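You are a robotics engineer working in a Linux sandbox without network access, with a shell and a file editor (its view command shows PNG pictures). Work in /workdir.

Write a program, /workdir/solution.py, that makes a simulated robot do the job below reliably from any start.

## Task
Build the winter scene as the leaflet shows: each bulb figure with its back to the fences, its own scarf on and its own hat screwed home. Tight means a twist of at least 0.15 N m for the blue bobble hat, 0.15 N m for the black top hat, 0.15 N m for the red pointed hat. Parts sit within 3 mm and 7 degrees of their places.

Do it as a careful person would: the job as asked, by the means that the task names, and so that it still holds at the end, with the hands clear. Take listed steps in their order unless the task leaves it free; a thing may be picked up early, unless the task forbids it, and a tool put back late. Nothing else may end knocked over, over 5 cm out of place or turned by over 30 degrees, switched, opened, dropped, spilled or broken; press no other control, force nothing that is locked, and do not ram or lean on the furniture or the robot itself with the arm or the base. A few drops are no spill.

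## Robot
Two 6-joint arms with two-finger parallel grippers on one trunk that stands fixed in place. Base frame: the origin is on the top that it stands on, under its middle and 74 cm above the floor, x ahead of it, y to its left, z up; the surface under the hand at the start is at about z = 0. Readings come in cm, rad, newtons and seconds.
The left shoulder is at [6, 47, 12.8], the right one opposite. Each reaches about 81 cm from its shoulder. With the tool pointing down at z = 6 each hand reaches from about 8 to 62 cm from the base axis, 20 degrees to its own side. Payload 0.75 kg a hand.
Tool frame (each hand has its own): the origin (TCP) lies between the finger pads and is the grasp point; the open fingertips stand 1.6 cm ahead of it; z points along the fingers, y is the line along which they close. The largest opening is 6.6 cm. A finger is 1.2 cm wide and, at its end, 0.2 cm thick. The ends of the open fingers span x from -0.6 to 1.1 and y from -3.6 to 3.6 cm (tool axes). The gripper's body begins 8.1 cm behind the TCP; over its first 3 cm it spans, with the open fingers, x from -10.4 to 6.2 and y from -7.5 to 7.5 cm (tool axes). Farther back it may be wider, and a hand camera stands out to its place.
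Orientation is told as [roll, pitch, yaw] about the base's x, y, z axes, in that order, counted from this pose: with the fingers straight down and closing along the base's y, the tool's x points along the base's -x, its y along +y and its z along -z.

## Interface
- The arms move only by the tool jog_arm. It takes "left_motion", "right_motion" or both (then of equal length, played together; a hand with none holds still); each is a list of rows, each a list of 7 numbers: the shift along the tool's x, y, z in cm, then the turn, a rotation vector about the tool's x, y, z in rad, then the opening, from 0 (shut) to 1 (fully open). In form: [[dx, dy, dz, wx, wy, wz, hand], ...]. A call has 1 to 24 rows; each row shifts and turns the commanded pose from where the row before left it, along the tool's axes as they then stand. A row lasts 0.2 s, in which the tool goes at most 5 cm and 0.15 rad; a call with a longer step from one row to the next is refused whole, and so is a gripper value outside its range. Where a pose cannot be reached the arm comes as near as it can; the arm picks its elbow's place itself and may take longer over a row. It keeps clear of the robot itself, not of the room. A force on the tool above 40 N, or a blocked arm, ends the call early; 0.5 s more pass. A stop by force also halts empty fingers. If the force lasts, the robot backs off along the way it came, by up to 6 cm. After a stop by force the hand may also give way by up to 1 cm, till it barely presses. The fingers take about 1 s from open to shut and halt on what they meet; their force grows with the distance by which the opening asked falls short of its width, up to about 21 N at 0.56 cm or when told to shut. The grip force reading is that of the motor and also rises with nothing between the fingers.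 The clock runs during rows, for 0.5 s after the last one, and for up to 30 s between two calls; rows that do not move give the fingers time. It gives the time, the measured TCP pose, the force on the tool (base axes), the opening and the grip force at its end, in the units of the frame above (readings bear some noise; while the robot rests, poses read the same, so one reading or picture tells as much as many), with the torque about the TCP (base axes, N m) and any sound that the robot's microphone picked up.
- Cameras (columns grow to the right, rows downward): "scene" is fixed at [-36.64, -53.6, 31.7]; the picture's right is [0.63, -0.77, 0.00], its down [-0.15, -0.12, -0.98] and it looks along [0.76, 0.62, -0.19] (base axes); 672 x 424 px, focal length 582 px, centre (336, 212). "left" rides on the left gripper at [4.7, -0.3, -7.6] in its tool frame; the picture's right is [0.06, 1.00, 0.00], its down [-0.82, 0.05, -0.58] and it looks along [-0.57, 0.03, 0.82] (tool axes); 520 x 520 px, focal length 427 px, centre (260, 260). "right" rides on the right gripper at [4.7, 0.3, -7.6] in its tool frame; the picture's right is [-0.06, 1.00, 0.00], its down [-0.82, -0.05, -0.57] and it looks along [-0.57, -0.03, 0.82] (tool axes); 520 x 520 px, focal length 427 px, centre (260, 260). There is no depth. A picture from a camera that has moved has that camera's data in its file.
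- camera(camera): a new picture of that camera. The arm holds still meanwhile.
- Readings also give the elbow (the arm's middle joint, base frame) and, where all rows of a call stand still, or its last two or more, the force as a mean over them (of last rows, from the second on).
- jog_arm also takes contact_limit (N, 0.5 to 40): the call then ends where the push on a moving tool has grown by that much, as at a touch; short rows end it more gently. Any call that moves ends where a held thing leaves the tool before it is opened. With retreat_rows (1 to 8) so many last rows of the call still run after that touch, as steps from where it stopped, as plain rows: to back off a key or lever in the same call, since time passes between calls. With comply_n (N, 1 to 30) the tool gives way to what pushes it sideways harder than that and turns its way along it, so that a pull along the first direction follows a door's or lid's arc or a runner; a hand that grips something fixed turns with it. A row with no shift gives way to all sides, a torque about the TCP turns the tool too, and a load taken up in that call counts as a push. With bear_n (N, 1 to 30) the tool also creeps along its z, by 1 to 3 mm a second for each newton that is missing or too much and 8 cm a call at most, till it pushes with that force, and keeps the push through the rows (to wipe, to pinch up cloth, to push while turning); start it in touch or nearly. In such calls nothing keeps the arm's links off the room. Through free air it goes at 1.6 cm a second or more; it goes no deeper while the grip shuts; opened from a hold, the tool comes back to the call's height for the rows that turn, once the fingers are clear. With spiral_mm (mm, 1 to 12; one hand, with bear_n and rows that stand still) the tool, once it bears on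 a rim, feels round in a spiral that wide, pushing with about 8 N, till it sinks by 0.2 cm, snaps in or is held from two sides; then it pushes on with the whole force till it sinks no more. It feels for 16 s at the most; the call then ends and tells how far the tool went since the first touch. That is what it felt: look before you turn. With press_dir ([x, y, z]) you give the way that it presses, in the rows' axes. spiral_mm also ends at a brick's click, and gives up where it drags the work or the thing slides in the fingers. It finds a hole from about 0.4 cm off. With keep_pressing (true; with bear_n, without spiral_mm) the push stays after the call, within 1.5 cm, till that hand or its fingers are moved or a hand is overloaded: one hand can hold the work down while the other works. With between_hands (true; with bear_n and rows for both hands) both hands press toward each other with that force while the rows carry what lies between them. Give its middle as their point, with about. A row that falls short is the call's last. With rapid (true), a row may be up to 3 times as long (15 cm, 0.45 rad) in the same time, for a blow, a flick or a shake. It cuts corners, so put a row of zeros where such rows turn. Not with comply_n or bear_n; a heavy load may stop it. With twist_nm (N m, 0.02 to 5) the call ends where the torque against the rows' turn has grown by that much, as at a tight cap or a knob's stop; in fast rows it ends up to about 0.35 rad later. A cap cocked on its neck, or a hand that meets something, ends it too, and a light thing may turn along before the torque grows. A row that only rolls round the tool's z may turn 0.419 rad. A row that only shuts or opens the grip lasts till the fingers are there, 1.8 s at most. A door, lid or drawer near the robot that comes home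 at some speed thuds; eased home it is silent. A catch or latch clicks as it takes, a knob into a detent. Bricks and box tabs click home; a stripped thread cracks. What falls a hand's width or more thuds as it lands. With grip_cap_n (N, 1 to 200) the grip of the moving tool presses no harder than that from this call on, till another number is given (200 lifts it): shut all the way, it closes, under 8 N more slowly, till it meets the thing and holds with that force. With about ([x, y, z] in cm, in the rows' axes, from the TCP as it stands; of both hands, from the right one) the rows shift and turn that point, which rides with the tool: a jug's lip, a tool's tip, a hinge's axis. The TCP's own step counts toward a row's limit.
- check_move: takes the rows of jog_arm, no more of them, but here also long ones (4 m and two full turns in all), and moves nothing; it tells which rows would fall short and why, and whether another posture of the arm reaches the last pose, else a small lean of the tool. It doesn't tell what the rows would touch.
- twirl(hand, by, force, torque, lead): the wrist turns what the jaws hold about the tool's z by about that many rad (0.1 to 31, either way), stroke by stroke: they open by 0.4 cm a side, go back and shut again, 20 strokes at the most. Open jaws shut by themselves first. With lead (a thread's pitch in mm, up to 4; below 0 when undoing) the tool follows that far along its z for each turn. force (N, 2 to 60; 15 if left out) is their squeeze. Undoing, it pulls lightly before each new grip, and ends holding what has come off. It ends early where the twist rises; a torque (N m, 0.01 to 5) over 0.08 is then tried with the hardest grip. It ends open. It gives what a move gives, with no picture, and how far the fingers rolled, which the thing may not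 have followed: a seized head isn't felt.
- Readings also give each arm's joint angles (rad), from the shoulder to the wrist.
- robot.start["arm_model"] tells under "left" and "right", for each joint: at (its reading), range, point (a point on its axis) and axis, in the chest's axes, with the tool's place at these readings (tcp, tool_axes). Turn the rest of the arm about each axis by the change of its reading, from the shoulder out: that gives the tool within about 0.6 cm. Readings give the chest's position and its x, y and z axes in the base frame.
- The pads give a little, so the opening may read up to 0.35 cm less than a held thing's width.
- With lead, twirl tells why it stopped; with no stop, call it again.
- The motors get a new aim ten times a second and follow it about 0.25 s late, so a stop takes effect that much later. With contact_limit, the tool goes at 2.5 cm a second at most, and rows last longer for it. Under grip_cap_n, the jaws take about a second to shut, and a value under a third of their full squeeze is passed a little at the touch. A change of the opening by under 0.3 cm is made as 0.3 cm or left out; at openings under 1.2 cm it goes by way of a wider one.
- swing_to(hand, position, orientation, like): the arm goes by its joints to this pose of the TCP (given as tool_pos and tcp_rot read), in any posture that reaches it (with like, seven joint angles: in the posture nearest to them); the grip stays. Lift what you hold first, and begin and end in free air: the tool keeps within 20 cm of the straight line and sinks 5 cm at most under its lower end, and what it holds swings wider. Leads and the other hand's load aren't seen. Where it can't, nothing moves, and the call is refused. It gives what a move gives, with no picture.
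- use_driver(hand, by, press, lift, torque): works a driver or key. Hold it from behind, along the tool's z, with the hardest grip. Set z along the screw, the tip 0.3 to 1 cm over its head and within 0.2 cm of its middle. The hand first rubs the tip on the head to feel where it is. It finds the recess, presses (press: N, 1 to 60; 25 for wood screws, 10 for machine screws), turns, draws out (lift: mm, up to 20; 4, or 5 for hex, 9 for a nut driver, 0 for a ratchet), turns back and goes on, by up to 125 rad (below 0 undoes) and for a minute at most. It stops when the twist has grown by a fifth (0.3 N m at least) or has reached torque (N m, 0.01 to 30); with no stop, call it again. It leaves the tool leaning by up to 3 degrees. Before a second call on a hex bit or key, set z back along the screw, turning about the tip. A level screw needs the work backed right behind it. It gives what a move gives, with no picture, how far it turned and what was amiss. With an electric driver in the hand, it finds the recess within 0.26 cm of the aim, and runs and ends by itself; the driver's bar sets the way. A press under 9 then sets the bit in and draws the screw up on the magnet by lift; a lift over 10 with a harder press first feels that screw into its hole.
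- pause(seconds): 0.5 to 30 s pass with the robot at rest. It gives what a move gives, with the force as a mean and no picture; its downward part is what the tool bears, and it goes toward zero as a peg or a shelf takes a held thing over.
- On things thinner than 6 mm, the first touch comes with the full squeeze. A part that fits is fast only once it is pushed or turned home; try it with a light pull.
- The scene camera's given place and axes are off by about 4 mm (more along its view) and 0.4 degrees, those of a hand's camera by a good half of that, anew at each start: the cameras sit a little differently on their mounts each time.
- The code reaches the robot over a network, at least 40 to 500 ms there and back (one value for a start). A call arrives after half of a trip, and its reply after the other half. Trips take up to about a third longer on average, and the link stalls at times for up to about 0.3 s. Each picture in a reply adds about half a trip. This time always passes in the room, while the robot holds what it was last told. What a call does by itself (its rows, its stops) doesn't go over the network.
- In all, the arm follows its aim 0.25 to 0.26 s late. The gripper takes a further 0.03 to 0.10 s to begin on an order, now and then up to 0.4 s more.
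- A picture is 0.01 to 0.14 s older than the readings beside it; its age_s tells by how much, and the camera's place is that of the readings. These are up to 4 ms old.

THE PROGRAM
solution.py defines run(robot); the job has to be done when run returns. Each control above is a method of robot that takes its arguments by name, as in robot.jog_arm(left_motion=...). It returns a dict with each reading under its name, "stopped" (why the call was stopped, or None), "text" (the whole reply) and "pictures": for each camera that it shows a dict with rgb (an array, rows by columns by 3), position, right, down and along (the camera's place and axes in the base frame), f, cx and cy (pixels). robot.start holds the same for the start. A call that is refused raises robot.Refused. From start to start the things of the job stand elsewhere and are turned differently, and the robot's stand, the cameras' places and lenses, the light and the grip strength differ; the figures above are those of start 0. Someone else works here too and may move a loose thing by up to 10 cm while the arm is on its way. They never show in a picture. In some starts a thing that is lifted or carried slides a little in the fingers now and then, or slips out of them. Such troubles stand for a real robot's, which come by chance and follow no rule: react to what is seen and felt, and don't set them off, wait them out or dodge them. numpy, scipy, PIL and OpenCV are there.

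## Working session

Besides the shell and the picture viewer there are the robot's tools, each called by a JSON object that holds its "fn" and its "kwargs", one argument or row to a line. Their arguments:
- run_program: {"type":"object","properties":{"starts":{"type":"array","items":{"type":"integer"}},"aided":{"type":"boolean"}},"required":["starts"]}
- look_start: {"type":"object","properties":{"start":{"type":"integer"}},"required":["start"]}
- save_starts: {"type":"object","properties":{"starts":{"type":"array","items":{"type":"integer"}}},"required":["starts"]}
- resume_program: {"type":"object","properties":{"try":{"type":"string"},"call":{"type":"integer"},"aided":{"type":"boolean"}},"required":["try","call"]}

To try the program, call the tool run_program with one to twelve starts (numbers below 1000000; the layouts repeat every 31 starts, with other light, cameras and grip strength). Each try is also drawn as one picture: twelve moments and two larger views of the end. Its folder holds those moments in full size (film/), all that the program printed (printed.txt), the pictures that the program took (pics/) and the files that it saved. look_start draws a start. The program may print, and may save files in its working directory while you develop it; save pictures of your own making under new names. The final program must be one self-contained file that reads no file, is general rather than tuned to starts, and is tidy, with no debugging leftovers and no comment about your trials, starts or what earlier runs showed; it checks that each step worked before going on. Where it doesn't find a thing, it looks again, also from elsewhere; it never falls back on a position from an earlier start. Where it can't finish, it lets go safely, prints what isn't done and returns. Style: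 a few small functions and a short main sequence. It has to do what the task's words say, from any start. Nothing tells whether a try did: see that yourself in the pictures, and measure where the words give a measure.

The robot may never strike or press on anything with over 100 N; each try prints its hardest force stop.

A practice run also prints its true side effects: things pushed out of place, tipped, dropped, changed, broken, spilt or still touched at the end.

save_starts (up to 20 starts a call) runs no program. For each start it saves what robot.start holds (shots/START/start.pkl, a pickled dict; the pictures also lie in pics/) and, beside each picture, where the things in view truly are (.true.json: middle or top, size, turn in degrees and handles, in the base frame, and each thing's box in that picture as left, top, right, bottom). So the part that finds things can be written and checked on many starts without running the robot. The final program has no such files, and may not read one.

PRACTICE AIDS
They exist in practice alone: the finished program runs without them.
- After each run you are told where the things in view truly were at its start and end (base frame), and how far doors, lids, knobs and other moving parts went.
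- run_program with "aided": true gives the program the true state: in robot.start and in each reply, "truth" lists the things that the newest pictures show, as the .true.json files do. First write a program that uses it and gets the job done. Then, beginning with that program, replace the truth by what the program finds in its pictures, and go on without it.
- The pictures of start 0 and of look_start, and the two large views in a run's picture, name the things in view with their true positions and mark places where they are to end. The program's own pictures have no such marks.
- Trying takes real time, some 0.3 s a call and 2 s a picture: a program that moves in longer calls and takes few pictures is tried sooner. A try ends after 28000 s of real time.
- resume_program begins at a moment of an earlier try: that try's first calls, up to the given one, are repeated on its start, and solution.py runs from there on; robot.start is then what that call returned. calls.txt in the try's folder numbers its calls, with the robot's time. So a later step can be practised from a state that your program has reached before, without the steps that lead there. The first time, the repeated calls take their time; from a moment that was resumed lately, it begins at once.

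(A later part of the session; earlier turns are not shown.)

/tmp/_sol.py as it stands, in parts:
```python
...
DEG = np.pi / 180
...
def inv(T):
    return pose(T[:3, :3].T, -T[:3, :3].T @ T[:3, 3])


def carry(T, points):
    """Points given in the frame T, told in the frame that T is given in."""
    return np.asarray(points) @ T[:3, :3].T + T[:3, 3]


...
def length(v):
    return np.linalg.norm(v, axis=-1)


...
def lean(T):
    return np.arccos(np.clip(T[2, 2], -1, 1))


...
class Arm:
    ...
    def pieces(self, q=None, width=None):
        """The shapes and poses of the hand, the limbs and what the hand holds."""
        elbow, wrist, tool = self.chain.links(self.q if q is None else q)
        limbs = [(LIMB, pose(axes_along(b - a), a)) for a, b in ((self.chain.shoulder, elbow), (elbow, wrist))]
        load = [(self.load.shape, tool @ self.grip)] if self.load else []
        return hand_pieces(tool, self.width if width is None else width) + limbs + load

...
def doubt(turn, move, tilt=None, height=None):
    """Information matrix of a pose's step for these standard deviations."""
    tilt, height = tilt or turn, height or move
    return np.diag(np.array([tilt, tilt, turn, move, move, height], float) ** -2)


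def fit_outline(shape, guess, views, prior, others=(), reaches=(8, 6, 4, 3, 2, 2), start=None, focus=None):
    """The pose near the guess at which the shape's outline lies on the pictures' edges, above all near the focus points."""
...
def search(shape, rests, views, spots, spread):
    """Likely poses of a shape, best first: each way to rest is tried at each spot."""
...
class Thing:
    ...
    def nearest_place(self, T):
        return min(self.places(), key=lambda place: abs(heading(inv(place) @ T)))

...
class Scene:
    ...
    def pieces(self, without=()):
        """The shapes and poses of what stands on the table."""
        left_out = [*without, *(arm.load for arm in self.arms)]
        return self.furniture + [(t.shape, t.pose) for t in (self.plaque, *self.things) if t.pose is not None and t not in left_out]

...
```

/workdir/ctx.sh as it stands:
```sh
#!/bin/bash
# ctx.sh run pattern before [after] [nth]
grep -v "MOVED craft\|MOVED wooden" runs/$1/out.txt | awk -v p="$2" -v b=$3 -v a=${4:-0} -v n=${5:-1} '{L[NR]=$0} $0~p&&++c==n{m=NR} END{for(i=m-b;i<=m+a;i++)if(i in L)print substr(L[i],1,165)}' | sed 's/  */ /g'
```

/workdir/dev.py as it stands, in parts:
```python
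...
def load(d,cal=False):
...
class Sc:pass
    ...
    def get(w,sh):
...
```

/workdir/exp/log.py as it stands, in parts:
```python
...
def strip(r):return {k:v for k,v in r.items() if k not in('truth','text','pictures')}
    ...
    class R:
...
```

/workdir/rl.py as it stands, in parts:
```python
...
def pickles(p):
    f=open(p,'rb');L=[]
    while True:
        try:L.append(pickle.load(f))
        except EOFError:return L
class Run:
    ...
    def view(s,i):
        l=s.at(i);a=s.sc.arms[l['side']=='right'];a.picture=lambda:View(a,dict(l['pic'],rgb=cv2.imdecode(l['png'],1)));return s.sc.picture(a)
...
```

```bash
cd /workdir && sed -n 95,230p src/e_view.py
```

```text
            cv2.fillConvexPoly(near, cv2.convexHull(self.pixels(carry(T, shape.points)).astype(np.int32)), 1)
        dark = cv2.dilate(near, np.ones((31, 31))) & (self.image.max(2) < 0.6 * np.percentile(self.image, 75))
        return 1 - cv2.dilate(dark | cv2.erode(near, np.ones((31, 31))), np.ones((7, 7))).astype(np.float32)

    @property
    def odds(self):
        """For each paint, at half size and in percent: how much the picture looks like it; 0 where it tells nothing."""
        if not self.known_odds:
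            small, free = (cv2.resize(m, None, fx=0.5, fy=0.5, interpolation=cv2.INTER_AREA) for m in (self.image, self.free))
            odds = paint_odds(small / self.arm.table_colour)
            odds[PAINT["white"]][small.min(2) > 238] = odds[PAINT["plaque"]][small.min(2) > 238] = 0.7
            self.known_odds.append(np.pad(np.round(100 * odds * free).astype(np.int8), ((0, 0), (1, 1), (1, 1))))
        return self.known_odds[0]

    def paint(self, index, pixels):
        if index == PAINT["bright"]:
            return sample(self.brightness, pixels, 0)
        return sample(self.odds[index] / np.float32(100), pixels / 2 + 0.75, 0)

    def cells(self, points):
        """Where the points lie in the flattened maps of the odds."""
        size = len(self.odds[0])
        cells = np.clip(self.pixels(points) / 2 + 1.25, 0, size - 1).astype(np.int32)
        return cells[..., 1] * size + cells[..., 0]

    def unexplained(self, pieces):
        """A map like those of the odds that is 1 where the picture shows the room, and none of these pieces."""
        mask = np.pad(self.free[::2, ::2], 1)
        for shape, T in pieces:
            points = carry(T, shape.points + 0.15 * shape.normals)
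            points = points[(points - self.eye) @ self.pose[:3, 2] > 3]
            if len(points):
                cv2.fillConvexPoly(mask, cv2.convexHull((self.pixels(points) / 2 + 1.25).astype(np.int32)), 0)
        return mask

    def shows(self, points):
        """Which of the points lie in the free part of the picture."""
        return (sample(self.free, self.pixels(points), 0) > 0.5) & ((points - self.eye) @ self.pose[:3, 2] > 5)

    def find_edges(self, points, normals, paints, reach):
        """Looks for each outline point's edge within a reach of pixels.

        Returns how far outward it lies (pixels), the pixels to a cm there, and whether it was looked for and found.
        """
        across = (normals @ self.pose[:3, :3])[:, :2]
        scale = self.f / np.maximum((points - self.eye) @ self.pose[:3, 2], 0.5) / np.maximum(length(across), 0.2)
        s = np.arange(-reach - 2.5, reach + 2.6, 0.5)
        line = self.pixels(points)[:, None] + unit(across)[:, None] * s[:, None]
        colour, free = sample(self.image, line, 0), sample(self.free, line, 0) > 0.99
        like = np.zeros(line.shape[:2])
        for index in np.unique(paints):
            like[paints == index] = self.paint(index, line[paints == index])
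        contrast = length(colour[:, 2:-6] - colour[:, 6:-2]) * (free[:, :-8] & free[:, 8:])
        score = contrast * np.clip(0.2 + like[:, :-8] - like[:, 8:], 0, 1) * np.exp(-0.5 * (s[4:-4] / reach) ** 2)
        peak = (contrast[:, 1:-1] >= contrast[:, :-2]) & (contrast[:, 1:-1] >= contrast[:, 2:])
        k, i = np.argmax(score[:, 1:-1] * peak, 1) + 1, np.arange(len(points))
        a, b, c = (contrast[i, k + d] for d in (-1, 0, 1))
        offset = s[4:-4][k] + 0.25 * np.clip((a - c) / np.minimum(a - 2 * b + c, -1e-6), -1, 1)
        looked = free[:, len(s) // 2 - 4] & free[:, len(s) // 2 + 4]
        return offset, scale, looked, looked & peak[i, k - 1] & (b > 10) & (score[i, k] > 1.5)


@dataclass
class Fit:
    pose: np.ndarray
    information: np.ndarray
    count: int
    support: float
    likeness: float = 0.0
    face_seen: bool = False

    @property
    def merit(self):
        return self.likeness + self.support * min(1, self.count / 150)

    def good(self, count=30, support=0.55):
        return self.count >= count and self.support >= support


def doubt(turn, move, tilt=None, height=None):
    """Information matrix of a pose's step for these standard deviations."""
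    tilt, height = tilt or turn, height or move
    return np.diag(np.array([tilt, tilt, turn, move, move, height], float) ** -2)


def fit_outline(shape, guess, views, prior, others=(), reaches=(8, 6, 4, 3, 2, 2), start=None, focus=None):
    """The pose near the guess at which the shape's outline lies on the pictures' edges, above all near the focus points."""
    T = guess if start is None else start
    for reach in reaches:
        rows, offsets, places, looked_for = [], [], [], 0
        for view in views:
            points, normals, paints = shape.outline(carry(inv(T), view.eye))
            world, outward = carry(T, points), normals @ T[:3, :3].T
            own = [] if shape is PLAQUE else [(shape, T)]
            shown = ~(hidden(view.eye, world + 0.12 * outward, own) | hidden(view.eye, world, [*others, *view.robot], 0.1))
            offset, scale, looked, found = view.find_edges(world[shown], outward[shown], paints[shown], reach)
            rows.append((np.c_[np.cross(points, normals), normals][shown] * scale[:, None])[found])
            offsets.append(offset[found])
            places.append(world[shown][found])
            looked_for += looked.sum()
        J, offsets, places = map(np.concatenate, (rows, offsets, places))
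        heed = 1 if focus is None else 0.06 + 6 / (1 + (length(places[:, None] - focus).min(1) / 2.4) ** 6)
        step, back = np.zeros(6), step_between(T, guess)
        for soft in np.array([1.0, 0.5, 0.3, 0.25]) * reach:
            weight = heed / (1 + ((offsets - J @ step) / soft) ** 2) ** 2 / (0.3 + 0.2 * reach) ** 2
            information = J.T @ (J * weight[:, None])
            step = np.linalg.solve(information + prior, J.T @ (weight * offsets) + prior @ back)
        T = nudged(T, step)
    count = int((np.abs(offsets - J @ step) < 1.2).sum())
    return Fit(T, information, count, count / max(looked_for, 1))


# ---------------------------------------------------------------- plaque and calibration

def search_plaque(view, near=None, spread=40.0):
    """The plaque's rough pose, from matching its rims against the picture as seen from above."""
    cell, centre = 0.3, np.array([32.0, 5.0]) if near is None else near[:2, 3]
    ticks = np.arange(-spread - 17, spread + 17, cell)
    floor = np.c_[grid(ticks, ticks) + centre, np.full(len(ticks) ** 2, PLAQUE.TOP)]
    light = np.where(view.free > 0, cv2.GaussianBlur(view.brightness, (0, 0), 1.2), np.nan)
    top = sample(light.astype(np.float32), view.pixels(floor)).reshape(len(ticks), -1)
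    slope = np.nan_to_num(np.stack(np.gradient(top), -1))
    slope = cv2.GaussianBlur(slope / (length(slope)[..., None] + 0.12), (0, 0), 0.8).astype(np.float32)
    turns = np.arange(0, 360, 3) * DEG if near is None else heading(near) + np.arange(-12, 13, 2) * DEG
    best = (-np.inf,)
    for turn, scale in itertools.product(turns, (0.95, 1.0, 1.05)):
        template = np.zeros((119, 119, 2), np.float32)
        cells = np.round(scale * PLAQUE.rim @ rot_z(turn).T / cell).astype(int) + 59
        np.add.at(template, (cells[:, 0], cells[:, 1]), -(PLAQUE.outward @ rot_z(turn).T)[:, :2])
        _, score, _, (j, i) = cv2.minMaxLoc(cv2.matchTemplate(slope, template, cv2.TM_CCORR))
        best = max(best, (score, turn, scale, i + 59, j + 59))
    _, turn, scale, i, j = best
    middle = view.eye + (np.array([*(centre + ticks[[i, j]]), PLAQUE.TOP]) - view.eye) / scale
    return pose(rot_z(turn), middle - PLAQUE.TOP * UP)
```

```bash
cd /workdir && cat > _c.py <<'E'
from rl import *
import glob,re,sys
from multiprocessing import Pool
def one(d):
    out=[]
    try:R=Run(d[5:])
    except Exception:return out
    cur=''
    for l in open(d+'/out.txt'):
        m=re.search(r'== (.*?) \d+ cpu',l)
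        if m:cur=m.group(1)
        m=re.search(r'near (\w+ \w+)? ?(\[.*?\]) m([\d.]+).*tilt (\d+)/(\d+).*\| d\[(.*?)\] t([\d.]+)',l)
        if not m:continue
        n=m.group(1) or cur
        if not('tree' in n or 'fence' in n):continue
        idx=eval(m.group(2));V=[R.view(i) for i in idx];th=R.by[n];sc=R.sc
        if th.pose is None:continue
        T=th.nearest_place(th.pose);others=sc.pieces([th])
        f=fit_outline(th.shape,T,V,doubt(0.1,0.3),others,(8,6,4,3,2))
        f=fit_outline(th.shape,f.pose,V,doubt(0.07,0.2),others,(4,3,2,2))
        off=inv(T)@f.pose
        out.append((n.split()[1],'rev' if m.group(1) else 'ins',int(m.group(5)),round(lean(f.pose)/DEG,1),round(length(carry(off,th.shape.middle)[:2]),2),round(f.support,2),round(float(length(np.array(m.group(6).split(),float)[:2])),2),len(V),d[5:]))
    return out
with Pool(8) as p:rows=sum(p.map(one,sorted(glob.glob('runs/04[012]_start*'))),[])
for k in('tree','fence'):
  for w in('ins','rev'):
    r=[x for x in rows if x[0]==k and x[1]==w];z=np.array([x[3:7] for x in r if x[2]==0])
    print(k,w,len(r),'true0 pct50/90/100',np.percentile(z,[50,90,100],axis=0).T.round(2).tolist())
    print('   ',[x[2:8] for x in r if x[2]>0])
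E
nproc; time python _c.py 2>&1 | sed 's/np.float64//g'
```

```text
2
tree ins 36 true0 pct50/90/100 [[0.4, 1.4, 2.2], [0.08, 0.15, 0.24], [0.67, 0.75, 0.77], [0.08, 0.14, 0.24]]
    [(5, (4.4), (0.34), (0.63), 0.26, 2), (5, (4.1), (0.31), (0.62), 0.28, 3), (5, (4.4), (0.4), (0.68), 0.29, 2), (5, (4.4), (0.4), (0.67), 0.43, 3), (5, (4.3), (0.39), (0.69), 0.29, 4)]
tree rev 32 true0 pct50/90/100 [[0.4, 0.9, 1.4], [0.07, 0.17, 0.3], [0.74, 0.8, 0.85], [0.08, 0.15, 0.3]]
    [(5, (4.8), (0.34), (0.77), 0.37, 4)]
fence ins 53 true0 pct50/90/100 [[0.4, 1.1, 2.0], [0.08, 0.16, 0.27], [0.66, 0.73, 0.78], [0.07, 0.24, 1.49]]
    [(3, (3.6), (0.17), (0.63), 0.17, 2), (3, (3.8), (0.17), (0.69), 0.17, 3), (3, (3.5), (0.17), (0.72), 0.2, 4), (7, (1.4), (0.32), (0.52), 0.07, 2), (5, (5.3), (0.18), (0.57), 0.66, 2), (5, (2.6), (0.24), (0.61), 0.17, 2), (3, (2.6), (0.21), (0.62), 0.36, 2), (3, (2.7), (0.18), (0.68), 0.18, 3), (3, (2.5), (0.2), (0.65), 0.23, 4), (2, (2.2), (0.12), (0.66), 0.08, 2), (5, (6.8), (0.13), (0.44), 0.05, 2), (5, (4.0), (0.17), (0.46), 0.03, 3), (3, (3.1), (0.16), (0.71), 0.18, 2), (4, (3.8), (0.18), (0.73), 0.21, 2), (7, (4.6), (0.19), (0.41), 0.3, 2), (7, (7.2), (0.32), (0.73), 0.08, 2), (4, (4.6), (0.26), (0.74), 0.25, 2), (4, (0.7), (0.15), (0.48), 0.11, 3), (4, (4.8), (0.22), (0.68), 0.19, 4), (6, (6.2), (0.27), (0.69), 0.16, 2), (3, (2.9), (0.17), (0.65), 0.26, 2), (3, (2.7), (0.15), (0.65), 0.14, 3), (3, (2.8), (0.16), (0.68), 0.16, 4), (7, (6.6), (0.29), (0.72), 0.11, 2), (3, (4.0), (0.15), (0.73), 0.24, 2), (2, (2.1), (0.13), (0.69), 0.17, 2)]
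fence rev 32 true0 pct50/90/100 [[0.6, 1.07, 3.5], [0.1, 0.16, 0.23], [0.66, 0.71, 0.72], [0.09, 0.17, 0.23]]
    [(4, (4.0), (0.17), (0.69), 0.1, 4), (5, (6.3), (0.26), (0.66), 0.1, 4), (2, (2.4), (0.11), (0.68), 0.14, 4), (6, (6.0), (0.13), (0.6), 0.21, 4), (4, (4.2), (0.17), (0.68), 0.22, 4), (5, (5.2), (0.27), (0.73), 0.02, 4), (3, (2.4), (0.12), (0.67), 0.14, 4), (4, (4.5), (0.15), (0.73), 0.15, 4)]
real	0m51.672s
user	1m32.439s
sys	0m2.521s
```

```bash
cd /workdir && python - <<'E'
import glob,re
rows=[]
for f in sorted(glob.glob('runs/04[012]_start*/out.txt')):
    cur='';home=None;load=None;plan=''
    for l in open(f):
        m=re.search(r'== (.*?) \d+ cpu',l)
        if m:cur=m.group(1)
        if ' plan ' in l:plan=l.split('plan')[1].strip()[-32:]
        m=re.search(r'Tmm(\[.*?\]) tilt (\S+)',l)
        if m:load=m.group(1)+m.group(2)
        m=re.search(r' home (.*)',l)
        if m and('fence' in cur or 'tree' in cur):home=m.group(1)
        m=re.search(r'near  (\[.*?\]|\d+) m([\d.]+).*tilt (\d+)/(\d+).*\| d\[(.*?)\] t([\d.]+)',l)
        if m and home:
            rows.append((cur.split()[1],int(m.group(4)),re.sub(' +',' ',home),re.sub(' +',' ',load),plan,f[5:16]));home=None
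for r in sorted(rows,key=lambda r:(r[0],-r[1])):
    if r[0]=='fence' or r[1]>0:print(*r)
E
```

```text
fence 7 d[-0.01 0.03 0.05] t0.4 y-0.1 [0.8 0.9 9.8] 0.7 [-0.3 0. 0.8]1/1  29.] right p0 @[1.4 0.  5. ] in 040_start47
fence 7 d[0.07 0.09 0.01] t0.5 y-0.3 [ 1.5 -3.7 7.5] 0.4 [-0.1 0.8 -0.1]1/1 left p0 @[0.  0.  5.2] in 041_start66
fence 7 d[0.03 0.04 0.07] t0.3 y0.0 [ 2.3 -2.4 11.6] 0.71 [0.1 0.1 0.1]0/0 left p0 @[0.  0.  5.2] in 041_start84
fence 7 d[ 0.04 -0.09 0.05] t0.4 y-0.4 [-2.5 2.1 18.3] 0.7 [ 0.4 -0.1 0.8]1/1 left p0 @[0.  0.  5.2] in 042_start42
fence 6 d[ 0.02 -0.15 0.08] t0.6 y-0.1 [-0.4 0.4 13.8] 0.71 [-0. 0.1 1.3]1/0 left p0 @[0.  0.  5.2] in 042_start40
fence 5 d[0. 0.04 0.03] t0.3 y-0.0 [ 5.9 -7.4 9.5] 0.7 [-0.2 -0.4 0.2]2/2 left p0 @[0.  0.  5.2] in 040_start55
fence 5 d[ 0.05 -0.12 0.06] t0.3 y0.2 [ 1. -0.6 13.9] 0.7 [0.1 0.3 1.3]1/0 left p0 @[0.  0.  5.2] in 041_start51
fence 4 d[ 0.1 -0.02 0.06] t0.4 y0.3 [ 2.2 -3.4 11.6] 0.71 [-0.1 -0.3 0.4]0/0 left p0 @[0.  0.  5.2] in 041_start84
fence 3 d[ 0.07 -0.24 0.15] t0.7 y0.1 [-2.8 5. 16.8] 0.72 [-0.4 0.3 0.9]1/1 left p10 @[-3.1  0.   4.9] in 040_start39
fence 3 d[-0.01 0.01 0.09] t0.3 y0.1 [-0.3 -0.2 11.8] 0.7 [ 0.8 -0.5 0.7]0/0 left p0 @[0.  0.  5.2] in 041_start50
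fence 3 d[0.09 0.06 0.18] t1.1 y-0.2 [-0.5 0.3 4.9] 0.72 [0. 0.5 0.4]1/1 left p0 @[0.  0.  5.2] in 041_start54
fence 3 d[ 0.06 -0.18 0.05] t0.9 y-0.1 [-1.3 -0.1 14.7] 0.71 [-0.1 0.1 0.7]1/1 left p0 @[0.  0.  5.2] in 042_start40
fence 3 d[ 0.15 -0.05 0.04] t0.9 y-0.2 [-2. 1.1 19.1] 0.7 [0.7 0.5 0.9]1/1 left p0 @[0.  0.  5.2] in 042_start42
fence 2 d[-0.05 0.07 0.02] t0.6 y0.3 [-0.9 -1. 13.5] 0.7 [ 1.6 -0.3 -0.1]1/1 left p0 @[0.  0.  5.2] in 042_start57
fence 0 d[ 0.07 -0.1 0.06] t0.6 y0.3 [ 0.3 -1. 9.1] 0.68 [ 0.1 -0.3 0.7]0/0 left p0 @[0.  0.  5.2] in 040_start39
fence 0 d[0.06 0. 0.04] t0.4 y-0.4 [-0.7 -1.2 7.2] 0.7 [-0.5 0.1 0.1]1/1 right p0 @[0.  0.  5.2] in 040_start47
fence 0 d[0.04 0.07 0.08] t0.3 y0.3 [-6.2 -6.2 11.6] 0.7 [-0.5 0.1 0.2]1/1 right p40 @[-3.1  0.   4.9] in 040_start47
fence 0 d[-0.08 0.18 0.08] t1.3 y0.1 [ 1. -1.7 9.6] 0.7 [-0.8 0.6 1.1]3/3 left p0 @[0.  0.  5.2] in 040_start55
fence 0 d[0.03 0.02 0.03] t0.9 y-0.1 [-0.6 -0.4 6.5] 0.7 [0.6 0.1 0.1]1/0 left p0 @[0.  0.  5.2] in 041_start50
fence 0 d[ 0.02 -0.06 0.03] t0.4 y-0.5 [-0.6 0.2 9.8] 0.7 [0.2 0.3 0. ]0/0 left p0 @[0.  0.  5.2] in 041_start51
fence 0 d[0.02 0.12 0.24] t0.4 y0.4 [ 2.9 -2.5 13.1] 0.72 [-0.3 0.9 0.1]1/0 left p10 @[-3.1  0.   4.9] in 041_start54
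fence 0 d[ 0.08 -0.11 0.11] t1.3 y-0.1 [-3.9 2.7 13. ] 0.7 [0.4 0.1 0.3]7/7 left p20 @[-3.1  0.   5. ] in 041_start61
fence 0 d[ 0.05 -0.05 0.03] t0.3 y0.4 [ 0.9 -1.3 9.6] 0.7 [ 0.2 -0. 0.2]1/0 left p0 @[0.  0.  5.2] in 041_start61
fence 0 d[-0.02 0.02 0.04] t0.4 y-0.3 [ 2.1 -3. 5.3] 0.68 [-0.6 -0.8 -0.2]1/0 left p0 @[0.  0.  5.2] in 041_start66
fence 0 d[-0.01 0.04 0.04] t0.1 y0.0 [ 0.4 -3.2 5.8] 0.68 [-0.5 -0.3 0.5]1/1 left p0 @[0.  0.  5.2] in 041_start66
fence 0 d[0.03 0.08 0.2 ] t1.4 y-0.1 [ 2. -5.1 1.8] 0.68 [ 0.6 -0.1 0.1]1/1 left p0 @[0.  0.  5.2] in 041_start66
fence 0 d[0.12 0.1 0.02] t0.8 y0.3 [ 1.2 -2.7 11.9] 0.7 [-0.4 0.3 -0.3]0/0 left p0 @[-1.4  0.   5. ] in 041_start80
fence 0 d[-0.07 -0.07 0.09] t0.1 y-0.1 [ 0.5 0.6 11.8] 0.7 [-0.1 -0.3 1.3]1/1 left p0 @[0.  0.  5.2] in 041_start80
fence 0 d[ 0.09 -0. 0.04] t0.6 y-0.4 [ 0.8 0.3 12.1] 0.71 [-0.3 0.4 0.4]1/1 left p0 @[0.  0.  5.2] in 041_start84
fence 0 d[-0.06 0.17 -0.02] t0.9 y0.1 [-1.8 2.9 11.2] 0.7 [ 0.1 -0.6 0.5]0/1 left p0 @[0.  0.  5.2] in 042_start10
fence 0 d[0.01 0.14 0.03] t0.3 y-0.2 [ 0.2 3.1 17.6] 0.7 [ 0.1 -0. 0.7]0/1 left p10 @[-3.1  0.   4.9] in 042_start10
fence 0 d[ 0.04 -0.18 0.07] t0.8 y-0.0 [-0.3 0.4 16.3] 0.71 [0.2 0.7 1. ]0/0 left p0 @[0.  0.  5.2] in 042_start40
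fence 0 d[-0.03 -0.07 0.07] t0.2 y0.4 [-1.8 2.6 14.7] 0.7 [-0.4 -0.1 0.4]0/0 left p0 @[0.  0.  5.2] in 042_start41
fence 0 d[0.08 0.03 0. ] t0.2 y0.5 [-2.7 1. 14.1] 0.7 [ 0.2 -0.1 0.5]0/0 left p0 @[0.  0.  5.2] in 042_start42
fence 0 d[ 0.09 -0.02 0.12] t0.6 y0.0 [-1.3 2.7 14.6] 0.69 [1. 0.4 0.7]1/0 left p0 @[0.  0.  5.2] in 042_start48
fence 0 d[ 0.08 -0.06 0.04] t0.2 y0.5 [ 1.2 -0.6 14.7] 0.69 [ 0.8 -0.1 1. ]1/0 left p0 @[0.  0.  5.2] in 042_start48
fence 0 d[-0.15 0.06 0.01] t0.2 y-0.2 [-0.8 1.2 9.9] 0.7 [0.2 0.5 0.3]1/1 left p20 @[-3.1  0.   5. ] in 042_start57
fence 0 d[-0.04 0.05 0.01] t0.3 y0.0 [ 5.6 -7.7 10.1] 0.7 [-0.1 0.7 0.4]1/1 left p0 @[0.  0.  5.2] in 042_start97
fence 0 d[0.04 0.17 0.04] t0.4 y0.1 [ 2.7 -4.1 12.6] 0.7 [ 0.2 -0.3 0.1]1/0 left p0 @[0.  0.  5.2] in 042_start97
tree 5 d[ 0.45 -0.25 0.09] t1.1 y-0.2 [-0.1 1.4 18.2] 2.23 [-0.6 0.8 1.5]1/1 left p0 @[0.  0.  7.7] in 042_start42
```

```bash
cd /workdir && grep -H "MOVED" runs/03[5-9]*/out.txt runs/04*/out.txt | sed 's/runs\///; s/\/out.txt//; s/  */ /g' | cut -c1-170 | head -70; grep -H "slipped\|no longer" runs/0[34]*/out.txt | sed 's/runs\///; s/\/out.txt//' | cut -c1-140
```

```text
038_start32: 258 !!MOVED pale blue plaque [24.3, 2.2, 0.9] 169.0 0 -> [28.1, 3.0, 0.9] 169.0 0
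038_start32: 1828 !!MOVED craft stick fence [22.5, -1.0, 3.9] -11.0 0 -> [31.8, -2.8, 3.9] -11.0 0
038_start32: 1828 !!MOVED craft stick fence [31.8, -2.8, 3.9] -11.0 0 -> [22.5, -1.0, 3.9] -11.0 0
038_start32: 1833 !!MOVED craft stick fence [22.5, -1.0, 3.9] -11.0 0 -> [31.8, -2.8, 3.9] -11.0 0
038_start32: 1833 !!MOVED craft stick fence [31.8, -2.8, 3.9] -11.0 0 -> [22.5, -1.0, 3.9] -11.0 0
038_start32: 1839 !!MOVED craft stick fence [22.5, -1.0, 3.9] -11.0 0 -> [31.8, -2.8, 3.9] -11.0 0
038_start32: 1839 !!MOVED craft stick fence [31.8, -2.8, 3.9] -11.0 0 -> [22.5, -1.0, 3.9] -11.0 0
038_start32: 1851 !!MOVED craft stick fence [22.5, -1.0, 3.9] -11.0 0 -> [31.8, -2.8, 3.9] -11.0 0
038_start32: 1851 !!MOVED craft stick fence [31.8, -2.8, 3.9] -11.0 0 -> [22.5, -1.0, 3.9] -11.0 0
038_start32: 1865 !!MOVED craft stick fence [22.5, -1.0, 3.9] -11.0 0 -> [31.8, -2.8, 3.9] -11.0 0
038_start32: 1865 !!MOVED craft stick fence [31.8, -2.8, 3.9] -11.0 0 -> [22.5, -1.0, 3.9] -11.0 0
038_start32: 1873 !!MOVED craft stick fence [22.5, -1.0, 3.9] -11.0 0 -> [31.8, -2.8, 3.9] -11.0 0
038_start32: 1873 !!MOVED craft stick fence [31.8, -2.8, 3.9] -11.0 0 -> [22.5, -1.0, 3.9] -11.0 0
038_start32: 1873 !!MOVED craft stick fence [22.5, -1.0, 3.9] -11.0 0 -> [31.8, -2.8, 3.9] -11.0 0
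038_start32: 1873 !!MOVED craft stick fence [31.8, -2.8, 3.9] -11.0 0 -> [22.5, -1.0, 3.9] -11.0 0
038_start32: 1917 !!MOVED craft stick fence [22.5, -1.0, 3.9] -11.0 0 -> [31.8, -2.8, 3.9] -11.0 0
038_start32: 1917 !!MOVED craft stick fence [31.8, -2.8, 3.9] -11.0 0 -> [22.5, -1.0, 3.9] -11.0 0
038_start32: 1925 !!MOVED craft stick fence [22.5, -1.0, 3.9] -11.0 0 -> [31.8, -2.8, 3.9] -11.0 0
038_start32: 1925 !!MOVED craft stick fence [31.8, -2.8, 3.9] -11.0 0 -> [22.5, -1.0, 3.9] -11.0 0
038_start32: 1932 !!MOVED craft stick fence [22.5, -1.0, 3.9] -11.0 0 -> [31.8, -2.8, 3.9] -11.0 0
038_start32: 1932 !!MOVED craft stick fence [31.8, -2.8, 3.9] -11.0 0 -> [22.5, -1.0, 3.9] -11.0 0
038_start32: 1939 !!MOVED craft stick fence [22.5, -1.0, 3.9] -11.0 0 -> [31.8, -2.8, 3.9] -11.0 0
038_start32: 1939 !!MOVED craft stick fence [31.8, -2.8, 3.9] -11.0 0 -> [22.5, -1.0, 3.9] -11.0 0
038_start32: 1951 !!MOVED craft stick fence [22.5, -1.0, 3.9] -11.0 0 -> [31.8, -2.8, 3.9] -11.0 0
038_start32: 1951 !!MOVED craft stick fence [31.8, -2.8, 3.9] -11.0 0 -> [22.5, -1.0, 3.9] -11.0 0
038_start32: 1962 !!MOVED craft stick fence [22.5, -1.0, 3.9] -11.0 0 -> [31.8, -2.8, 3.9] -11.0 0
038_start32: 1962 !!MOVED craft stick fence [31.8, -2.8, 3.9] -11.0 0 -> [22.5, -1.0, 3.9] -11.0 0
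038_start32: 1980 !!MOVED craft stick fence [22.5, -1.0, 3.9] -11.0 0 -> [31.8, -2.8, 3.9] -11.0 0
038_start32: 1980 !!MOVED craft stick fence [31.8, -2.8, 3.9] -11.0 0 -> [22.5, -1.0, 3.9] -11.0 0
038_start32: 1988 !!MOVED craft stick fence [22.5, -1.0, 3.9] -11.0 0 -> [31.8, -2.8, 3.9] -11.0 0
038_start32: 1988 !!MOVED craft stick fence [31.8, -2.8, 3.9] -11.0 0 -> [22.5, -1.0, 3.9] -11.0 0
038_start32: 1988 !!MOVED craft stick fence [22.5, -1.0, 3.9] -11.0 0 -> [31.8, -2.8, 3.9] -11.0 0
038_start32: 1988 !!MOVED craft stick fence [31.8, -2.8, 3.9] -11.0 0 -> [22.5, -1.0, 3.9] -11.0 0
038_start32: 2017 !!MOVED craft stick fence [22.5, -1.0, 3.9] -11.0 0 -> [31.8, -2.8, 3.9] -11.0 0
038_start32: 2017 !!MOVED craft stick fence [31.8, -2.8, 3.9] -11.0 0 -> [22.5, -1.0, 3.9] -11.0 0
038_start32: 2024 !!MOVED craft stick fence [22.5, -1.0, 3.9] -11.0 0 -> [31.8, -2.8, 3.9] -11.0 0
038_start32: 2024 !!MOVED craft stick fence [31.8, -2.8, 3.9] -11.0 0 -> [22.5, -1.0, 3.9] -11.0 0
038_start32: 2030 !!MOVED craft stick fence [22.5, -1.0, 3.9] -11.0 0 -> [31.8, -2.8, 3.9] -11.0 0
038_start32: 2030 !!MOVED craft stick fence [31.8, -2.8, 3.9] -11.0 0 -> [22.5, -1.0, 3.9] -11.0 0
038_start32: 2038 !!MOVED craft stick fence [22.5, -1.0, 3.9] -11.0 0 -> [31.8, -2.8, 3.9] -11.0 0
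038_start32: 2038 !!MOVED craft stick fence [31.8, -2.8, 3.9] -11.0 0 -> [22.5, -1.0, 3.9] -11.0 0
038_start32: 2047 !!MOVED craft stick fence [22.5, -1.0, 3.9] -11.0 0 -> [31.8, -2.8, 3.9] -11.0 0
038_start32: 2047 !!MOVED craft stick fence [31.8, -2.8, 3.9] -11.0 0 -> [22.5, -1.0, 3.9] -11.0 0
038_start32: 2049 !!MOVED craft stick fence [22.5, -1.0, 3.9] -11.0 0 -> [31.8, -2.8, 3.9] -11.0 0
038_start32: 2049 !!MOVED craft stick fence [31.8, -2.8, 3.9] -11.0 0 -> [22.5, -1.0, 3.9] -11.0 0
038_start32: 2055 !!MOVED craft stick fence [22.5, -1.0, 3.9] -11.0 0 -> [31.8, -2.8, 3.9] -11.0 0
038_start32: 2055 !!MOVED craft stick fence [31.8, -2.8, 3.9] -11.0 0 -> [22.5, -1.0, 3.9] -11.0 0
038_start32: 2059 !!MOVED craft stick fence [22.5, -1.0, 3.9] -11.0 0 -> [31.8, -2.8, 3.9] -11.0 0
038_start32: 2059 !!MOVED craft stick fence [31.8, -2.8, 3.9] -11.0 0 -> [22.5, -1.0, 3.9] -11.0 0
038_start32: 2062 !!MOVED craft stick fence [22.5, -1.0, 3.9] -11.0 0 -> [31.8, -2.8, 3.9] -11.0 0
038_start32: 2062 !!MOVED craft stick fence [31.8, -2.8, 3.9] -11.0 0 -> [22.5, -1.0, 3.9] -11.0 0
038_start32: 2079 !!MOVED wooden fir tree [15.1, 1.5, 5.6] 163.0 0 -> [39.5, -3.3, 5.6] 65.0 0
038_start32: 2079 !!MOVED craft stick fence [22.5, -1.0, 3.9] -11.0 0 -> [31.8, -2.8, 3.9] -11.0 0
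038_start32: 2079 !!MOVED wooden fir tree [39.5, -3.3, 5.6] 65.0 0 -> [15.1, 1.5, 5.6] 163.0 0
038_start32: 2079 !!MOVED craft stick fence [31.8, -2.8, 3.9] -11.0 0 -> [22.5, -1.0, 3.9] -11.0 0
038_start32: 2084 !!MOVED wooden fir tree [15.1, 1.5, 5.6] 163.0 0 -> [39.5, -3.3, 5.6] 65.0 0
038_start32: 2084 !!MOVED craft stick fence [22.5, -1.0, 3.9] -11.0 0 -> [31.8, -2.8, 3.9] -11.0 0
038_start32: 2084 !!MOVED wooden fir tree [39.5, -3.3, 5.6] 65.0 0 -> [15.1, 1.5, 5.6] 163.0 0
038_start32: 2084 !!MOVED craft stick fence [31.8, -2.8, 3.9] -11.0 0 -> [22.5, -1.0, 3.9] -11.0 0
038_start32: 2097 !!MOVED wooden fir tree [15.1, 1.5, 5.6] 163.0 0 -> [39.5, -3.3, 5.6] 65.0 0
038_start32: 2097 !!MOVED craft stick fence [22.5, -1.0, 3.9] -11.0 0 -> [31.8, -2.8, 3.9] -11.0 0
038_start32: 2097 !!MOVED wooden fir tree [39.5, -3.3, 5.6] 65.0 0 -> [15.1, 1.5, 5.6] 163.0 0
038_start32: 2097 !!MOVED craft stick fence [31.8, -2.8, 3.9] -11.0 0 -> [22.5, -1.0, 3.9] -11.0 0
038_start32: 2122 !!MOVED wooden fir tree [15.1, 1.5, 5.6] 163.0 0 -> [39.5, -3.3, 5.6] 65.0 0
038_start32: 2122 !!MOVED craft stick fence [22.5, -1.0, 3.9] -11.0 0 -> [31.8, -2.8, 3.9] -11.0 0
038_start32: 2122 !!MOVED wooden fir tree [39.5, -3.3, 5.6] 65.0 0 -> [15.1, 1.5, 5.6] 163.0 0
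038_start32: 2122 !!MOVED craft stick fence [31.8, -2.8, 3.9] -11.0 0 -> [22.5, -1.0, 3.9] -11.0 0
038_start32: 2145 !!MOVED yellow scarf ring [37.5, 4.1, 7.4] 73.0 2 -> [38.5, 3.8, 7.6] 76.0 11
038_start32: 2145 !!MOVED wooden fir tree [15.1, 1.5, 5.6] 163.0 0 -> [39.5, -3.3, 5.6] 65.0 0
038_start32: 2145 !!MOVED craft stick fence [22.5, -1.0, 3.9] -11.0 0 -> [31.8, -2.8, 3.9] -11.0 0
033_start1:Trying again: the elf is no longer where it was.
033_start1:Trying again: the pointed hat is no longer where it was.
033_start5:Trying again: the penguin is no longer where it was.
033_start5:Trying again: the penguin is no longer where it was.
033_start5:Trying again: the penguin is no longer where it was.
033_start7:Trying again: the snowman is no longer where it was.
033_start7:Trying again: the top hat is no longer where it was.
033_start7:Trying again: the snowman is no longer where it was.
033_start7:Trying again: the elf is no longer where it was.
033_start7:Trying again: the snowman is no longer where it was.
033_start7:Trying again: the elf is no longer where it was.
033_start7:Trying again: the snowman is no longer where it was.
033_start7:Trying again: the elf is no longer where it was.
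033_start7:Trying again: the snowman is no longer where it was.
033_start7:Trying again: the elf is no longer where it was.
033_start7:Trying again: the elf is no longer where it was.
033_start7:Trying again: the elf is no longer where it was.
033_start7:Trying again: the top hat is no longer where it was.
038_start34:Trying again: the penguin is no longer where it was.
038_start34:Trying again: the elf is no longer where it was.
038_start34:Trying again: the penguin is no longer where it was.
038_start34:Trying again: the elf is no longer where it was.
038_start34:Trying again: the penguin is no longer where it was.
038_start36:Trying again: the elf is no longer where it was.
038_start36:Trying again: the snowman is no longer where it was.
038_start36:Trying again: the elf is no longer where it was.
038_start36:Trying again: the elf is no longer where it was.
038_start38:Trying again: the penguin is no longer where it was.
038_start39:Trying again: the right fence is no longer where it was.
038_start39:Trying again: the elf is no longer where it was.
038_start43:Trying again: the elf is no longer where it was.
038_start43:Trying again: the elf is no longer where it was.
038_start47:Trying again: the right fence is no longer where it was.
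038_start47:Trying again: the elf is no longer where it was.
038_start47:Trying again: the snowman is no longer where it was.
038_start47:Trying again: the penguin is no longer where it was.
040_start43:Trying again: the penguin is no longer where it was.
040_start53:Trying again: the penguin is no longer where it was.
040_start55:Trying again: the pointed hat has slipped out of the fingers.
```

```bash
cd /workdir && grep -H "MOVED" runs/04*/out.txt | sed 's/runs\///; s/\/out.txt//; s/  */ /g' | cut -c1-150 | head -40; cat runs/042_start48/printed.txt | tail -20 | cut -c1-250
```

```text
040_start39: 272 !!MOVED pale blue plaque [28.6, 4.7, 0.9] 20.0 0 -> [31.6, 3.4, 0.9] 20.0 0
040_start43: 951 !!MOVED penguin bulb [42.5, 13.2, 6.5] -163.0 0 -> [42.4, 13.5, 8.2] -164.0 1
040_start43: 951 !!MOVED yellow scarf ring [42.5, 13.2, 7.4] 98.0 2 -> [42.4, 13.4, 9.2] 97.0 2
040_start43: 960 !!MOVED penguin bulb [42.4, 13.5, 8.2] -164.0 1 -> [42.4, 13.6, 8.6] -164.0 1
040_start43: 960 !!MOVED yellow scarf ring [42.4, 13.4, 9.2] 97.0 2 -> [42.4, 13.5, 9.6] 97.0 3
040_start43: 977 !!MOVED penguin bulb [42.4, 13.6, 8.6] -164.0 1 -> [17.9, 0.0, 5.7] -5.0 99
040_start43: 977 !!MOVED yellow scarf ring [42.4, 13.5, 9.6] 97.0 3 -> [17.9, -3.7, 4.2] 16.0 94
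040_start43: 1023 !!MOVED penguin bulb [17.9, 0.1, 5.8] -5.0 99 -> [17.0, -0.1, 2.7] -7.0 98
040_start43: 1023 !!MOVED yellow scarf ring [18.0, -3.6, 4.3] 17.0 94 -> [17.8, -3.5, 2.8] 0.0 90
040_start47: 268 !!MOVED pale blue plaque [29.6, -3.6, 0.9] -147.0 0 -> [31.6, -4.8, 0.9] -147.0 0
040_start53: 302 !!MOVED pale blue plaque [26.6, 6.9, 0.9] -36.0 0 -> [29.8, 7.5, 0.9] -37.0 0
040_start53: 1078 !!MOVED penguin bulb [21.0, 10.7, 6.5] -37.0 0 -> [21.2, 10.8, 8.4] -38.0 1
040_start53: 1078 !!MOVED yellow scarf ring [20.9, 10.7, 7.4] -71.0 2 -> [21.2, 10.8, 9.4] -71.0 2
040_start53: 1110 !!MOVED penguin bulb [21.2, 10.9, 8.4] -38.0 1 -> [35.7, -44.5, 24.6] 41.0 43
040_start53: 1110 !!MOVED yellow scarf ring [21.2, 10.8, 9.3] -71.0 2 -> [35.1, -44.5, 25.3] -1.0 42
040_start53: 1343 !!MOVED penguin bulb [35.5, -44.6, 24.5] 40.0 42 -> [23.5, -9.7, 3.4] 64.0 91
040_start53: 1343 !!MOVED blue bobble hat [31.1, -44.6, 29.4] -102.0 42 -> [17.7, -6.7, 3.2] -118.0 91
040_start53: 1343 !!MOVED black top hat [48.7, -30.2, 2.5] -46.0 0 -> [49.0, -30.4, 2.5] -43.0 0
040_start53: 1343 !!MOVED red pointed hat [38.5, -14.1, 2.2] -167.0 109 -> [38.2, -14.8, 2.2] -165.0 109
040_start53: 1343 !!MOVED hat board [37.0, -22.5, 0.8] -90.0 0 -> [37.0, -23.2, 0.8] -88.0 0
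040_start53: 1393 !!MOVED penguin bulb [23.5, -9.8, 3.3] 65.0 92 -> [23.9, -9.4, 2.7] 65.0 98
040_start53: 1393 !!MOVED blue bobble hat [17.7, -6.7, 3.1] -117.0 92 -> [18.3, -6.1, 1.8] -120.0 98
040_start55: 248 !!MOVED pale blue plaque [28.3, 4.7, 0.9] -168.0 0 -> [30.8, 5.2, 0.9] -168.0 0
041_start51: 319 !!MOVED pale blue plaque [25.8, 11.2, 0.9] 27.0 0 -> [27.9, 12.4, 0.9] 28.0 0
041_start51: 1810 !!MOVED purple scarf ring [37.0, 14.1, 7.4] 72.0 1 -> [37.1, 13.7, 7.4] 68.0 1
041_start54: 2207 !!MOVED penguin bulb [28.4, 6.1, 6.5] -74.0 0 -> [28.1, 6.3, 6.5] -73.0 0
041_start54: 2207 !!MOVED blue bobble hat [28.4, 6.1, 12.4] -103.0 0 -> [28.1, 6.3, 12.4] -102.0 0
041_start84: 270 !!MOVED pale blue plaque [26.6, 6.9, 0.9] -36.0 0 -> [28.9, 7.7, 0.9] -35.0 0
042_start40: 259 !!MOVED pale blue plaque [25.9, 8.1, 0.9] 19.0 0 -> [29.4, 9.9, 0.9] 19.0 0
```

```bash
cd /workdir && cat > _c.py <<'E'
from rl import *
import glob
for d in sorted(glob.glob('runs/0[34]*_start*')):
    try:st=pickle.load(open(d+'/start.pkl','rb'));L=pickles(d+'/log.pkl')
    except Exception:continue
    T0=st.get('truth')
    if not T0:continue
    seen=set()
    for i,l in enumerate(L):
        if l['tag'] not in('calibrate_arms','survey'):break
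        for t in l['truth'] or []:
            if 'centre' not in t:continue
            c=[u for u in T0 if u['name']==t['name']]
            if c and min(length(np.array(u['centre'])-t['centre']) for u in c)>.5 and t['name'] not in seen and len(c)>=(2 if 'fence' in t['name'] or 'tree' in t['name'] else 1):
                seen.add(t['name']);print(d[5:],i,l['read']['time_s'],t['name'],c[0]['centre'],t['centre'])
E
python _c.py
```

```text
Traceback (most recent call last):
  File "/workdir/_c.py", line 10, in <module>
    if l['tag'] not in('calibrate_arms','survey'):break
       ~^^^^^^^
TypeError: list indices must be integers or slices, not str
```

```bash
cd /workdir && sed -i "s/runs\/0\[34\]\*_start\*/runs\/0[34][0-28]_start*/; s/if not T0:continue/if not T0 or not L or not isinstance(L[0],dict):continue/" _c.py && python _c.py; ls runs | tr '\n' ' '
```

```text
002_start1 004_start0 011_start13 012_start13 013_start13 014_start0 014_start6 015_start0 015_start6 016_start6 017_start1 017_start12 017_start14 017_start15 017_start16 017_start2 017_start3 017_start4 017_start5 017_start6 017_start7 017_start8 018_start1 018_start3 019_start1 020_start1 021_start1 022_start1 023_start1 024_start1 025_start1 025_start3 026_start1 027_start1 028_start1 029_start1 029_start3 030_start1 031_start3 032_start3 033_start1 033_start5 033_start7 034_start5 035_start5 036_start5 037_start5 038_start32 038_start34 038_start35 038_start36 038_start38 038_start39 038_start43 038_start47 039_start0 040_start35 040_start39 040_start43 040_start45 040_start47 040_start49 040_start53 040_start55 041_start50 041_start51 041_start54 041_start61 041_start66 041_start76 041_start80 041_start84 042_start107 042_start40 042_start41 042_start42 042_start48 042_start52 042_start57 042_start97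 
```

```bash
cd /workdir && cat > _c.py <<'E'
from rl import *
import glob
# a thing that moved between two pictures while no hand held it and no hand came near it
for d in sorted(glob.glob('runs/038_start*')+glob.glob('runs/04*_start*')):
    try:L=pickles(d+'/log.pkl')
    except Exception:continue
    last={}
    for i,l in enumerate(L):
        held={v[0] for v in l['loads'].values()}
        for t in l['truth'] or []:
            n=t['name']
            if 'yaw' not in t or 'fence' in n or 'tree' in n:continue
            if any(h.split()[0] in n for h in held):last.pop(n,None);continue
            if n in last and length(np.array(last[n][1]['centre'])-t['centre'])>1.0:print(d[5:],last[n][0],i,round(l['read']['time_s']),n,last[n][1]['centre'],last[n][1]['tilt'],t['centre'],t['tilt'])
            last[n]=(i,t)
E
python _c.py | grep -v "pale blue" | cut -c1-150 | grep -v "^038\|040_start43\|040_start53"; ./ctx.sh 042_start48 "have missed" 8 8 | cut -c1-200
```

```text
040_start55 120 121 1206 red pointed hat [46.8, -16.8, 2.2] 109 [47.2, -14.6, 2.2] 109
 1319 turned 1.03 of 1.92 -> 12.5 left True [' w3.45 tq0.10', '! w3.43 tq-0.06']
 1333 turned 0.33 of 0.45 -> 12.8 left True ['! w3.43 tq-0.06', '! w3.38 tq-0.04']
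 1336 == top hat 3 cpu149 real1025 mem417 call615
 1346 near [123, 124] m1.04(l0.40 s0.71 n136) Terr[0.02 0.01 0.06] tilt 0/0 | d[-0.05 -0.04 0.08] t0.1 y2.8
 1346 == pointed hat 1 cpu150 real1031 mem417 call620
 1357 near [125, 126] m1.24(l0.43 s0.81 n219) Terr[0.03 0.07 0.07] tilt 97/97 
 1357 plan right p70 @[0. 0. 1.6] in
 1364 last 127 m0.66(l0.35 s0.65 n73) [-0.03 -0.02 0. ] Terr[0.01 0.05 0.07] tilt 97/97
Trying again: the fingers have missed the pointed hat.
 1382 review
 1408 near purple scarf [129, 130, 131, 132] m0.91(l0.20 s0.71 n169) Terr[ 0.02 -0.11 -0.13] tilt 0/4 | d[ 0.04 -0.01 -0.13] t0.0 y-1.8
 1408 near bobble hat [129, 130, 131, 132] m1.19(l0.55 s0.64 n277) Terr[ 0.05 -0.03 -0.01] tilt 0/0 | d[-0.04 0.11 0.06] t0.0 y3.5
 1408 near top hat [129, 130, 131, 132] m1.12(l0.43 s0.69 n258) Terr[-0.05 -0.03 -0.03] tilt 0/0 | d[-0.04 0.03 -0. ] t0.0 y0.0
 1408 == pointed hat 2 cpu156 real1065 mem417 call649
 1418 near [133, 134] m1.24(l0.51 s0.73 n212) Terr[-0.01 0.08 0.07] tilt 97/97 
 1418 plan right p70 @[0. 0. 1.6] in
 1427 last 135 m0.64(l0.35 s0.62 n71) [-0.04 -0.01 0. ] Terr[-0.05 0.07 0.07] tilt 97/97
```

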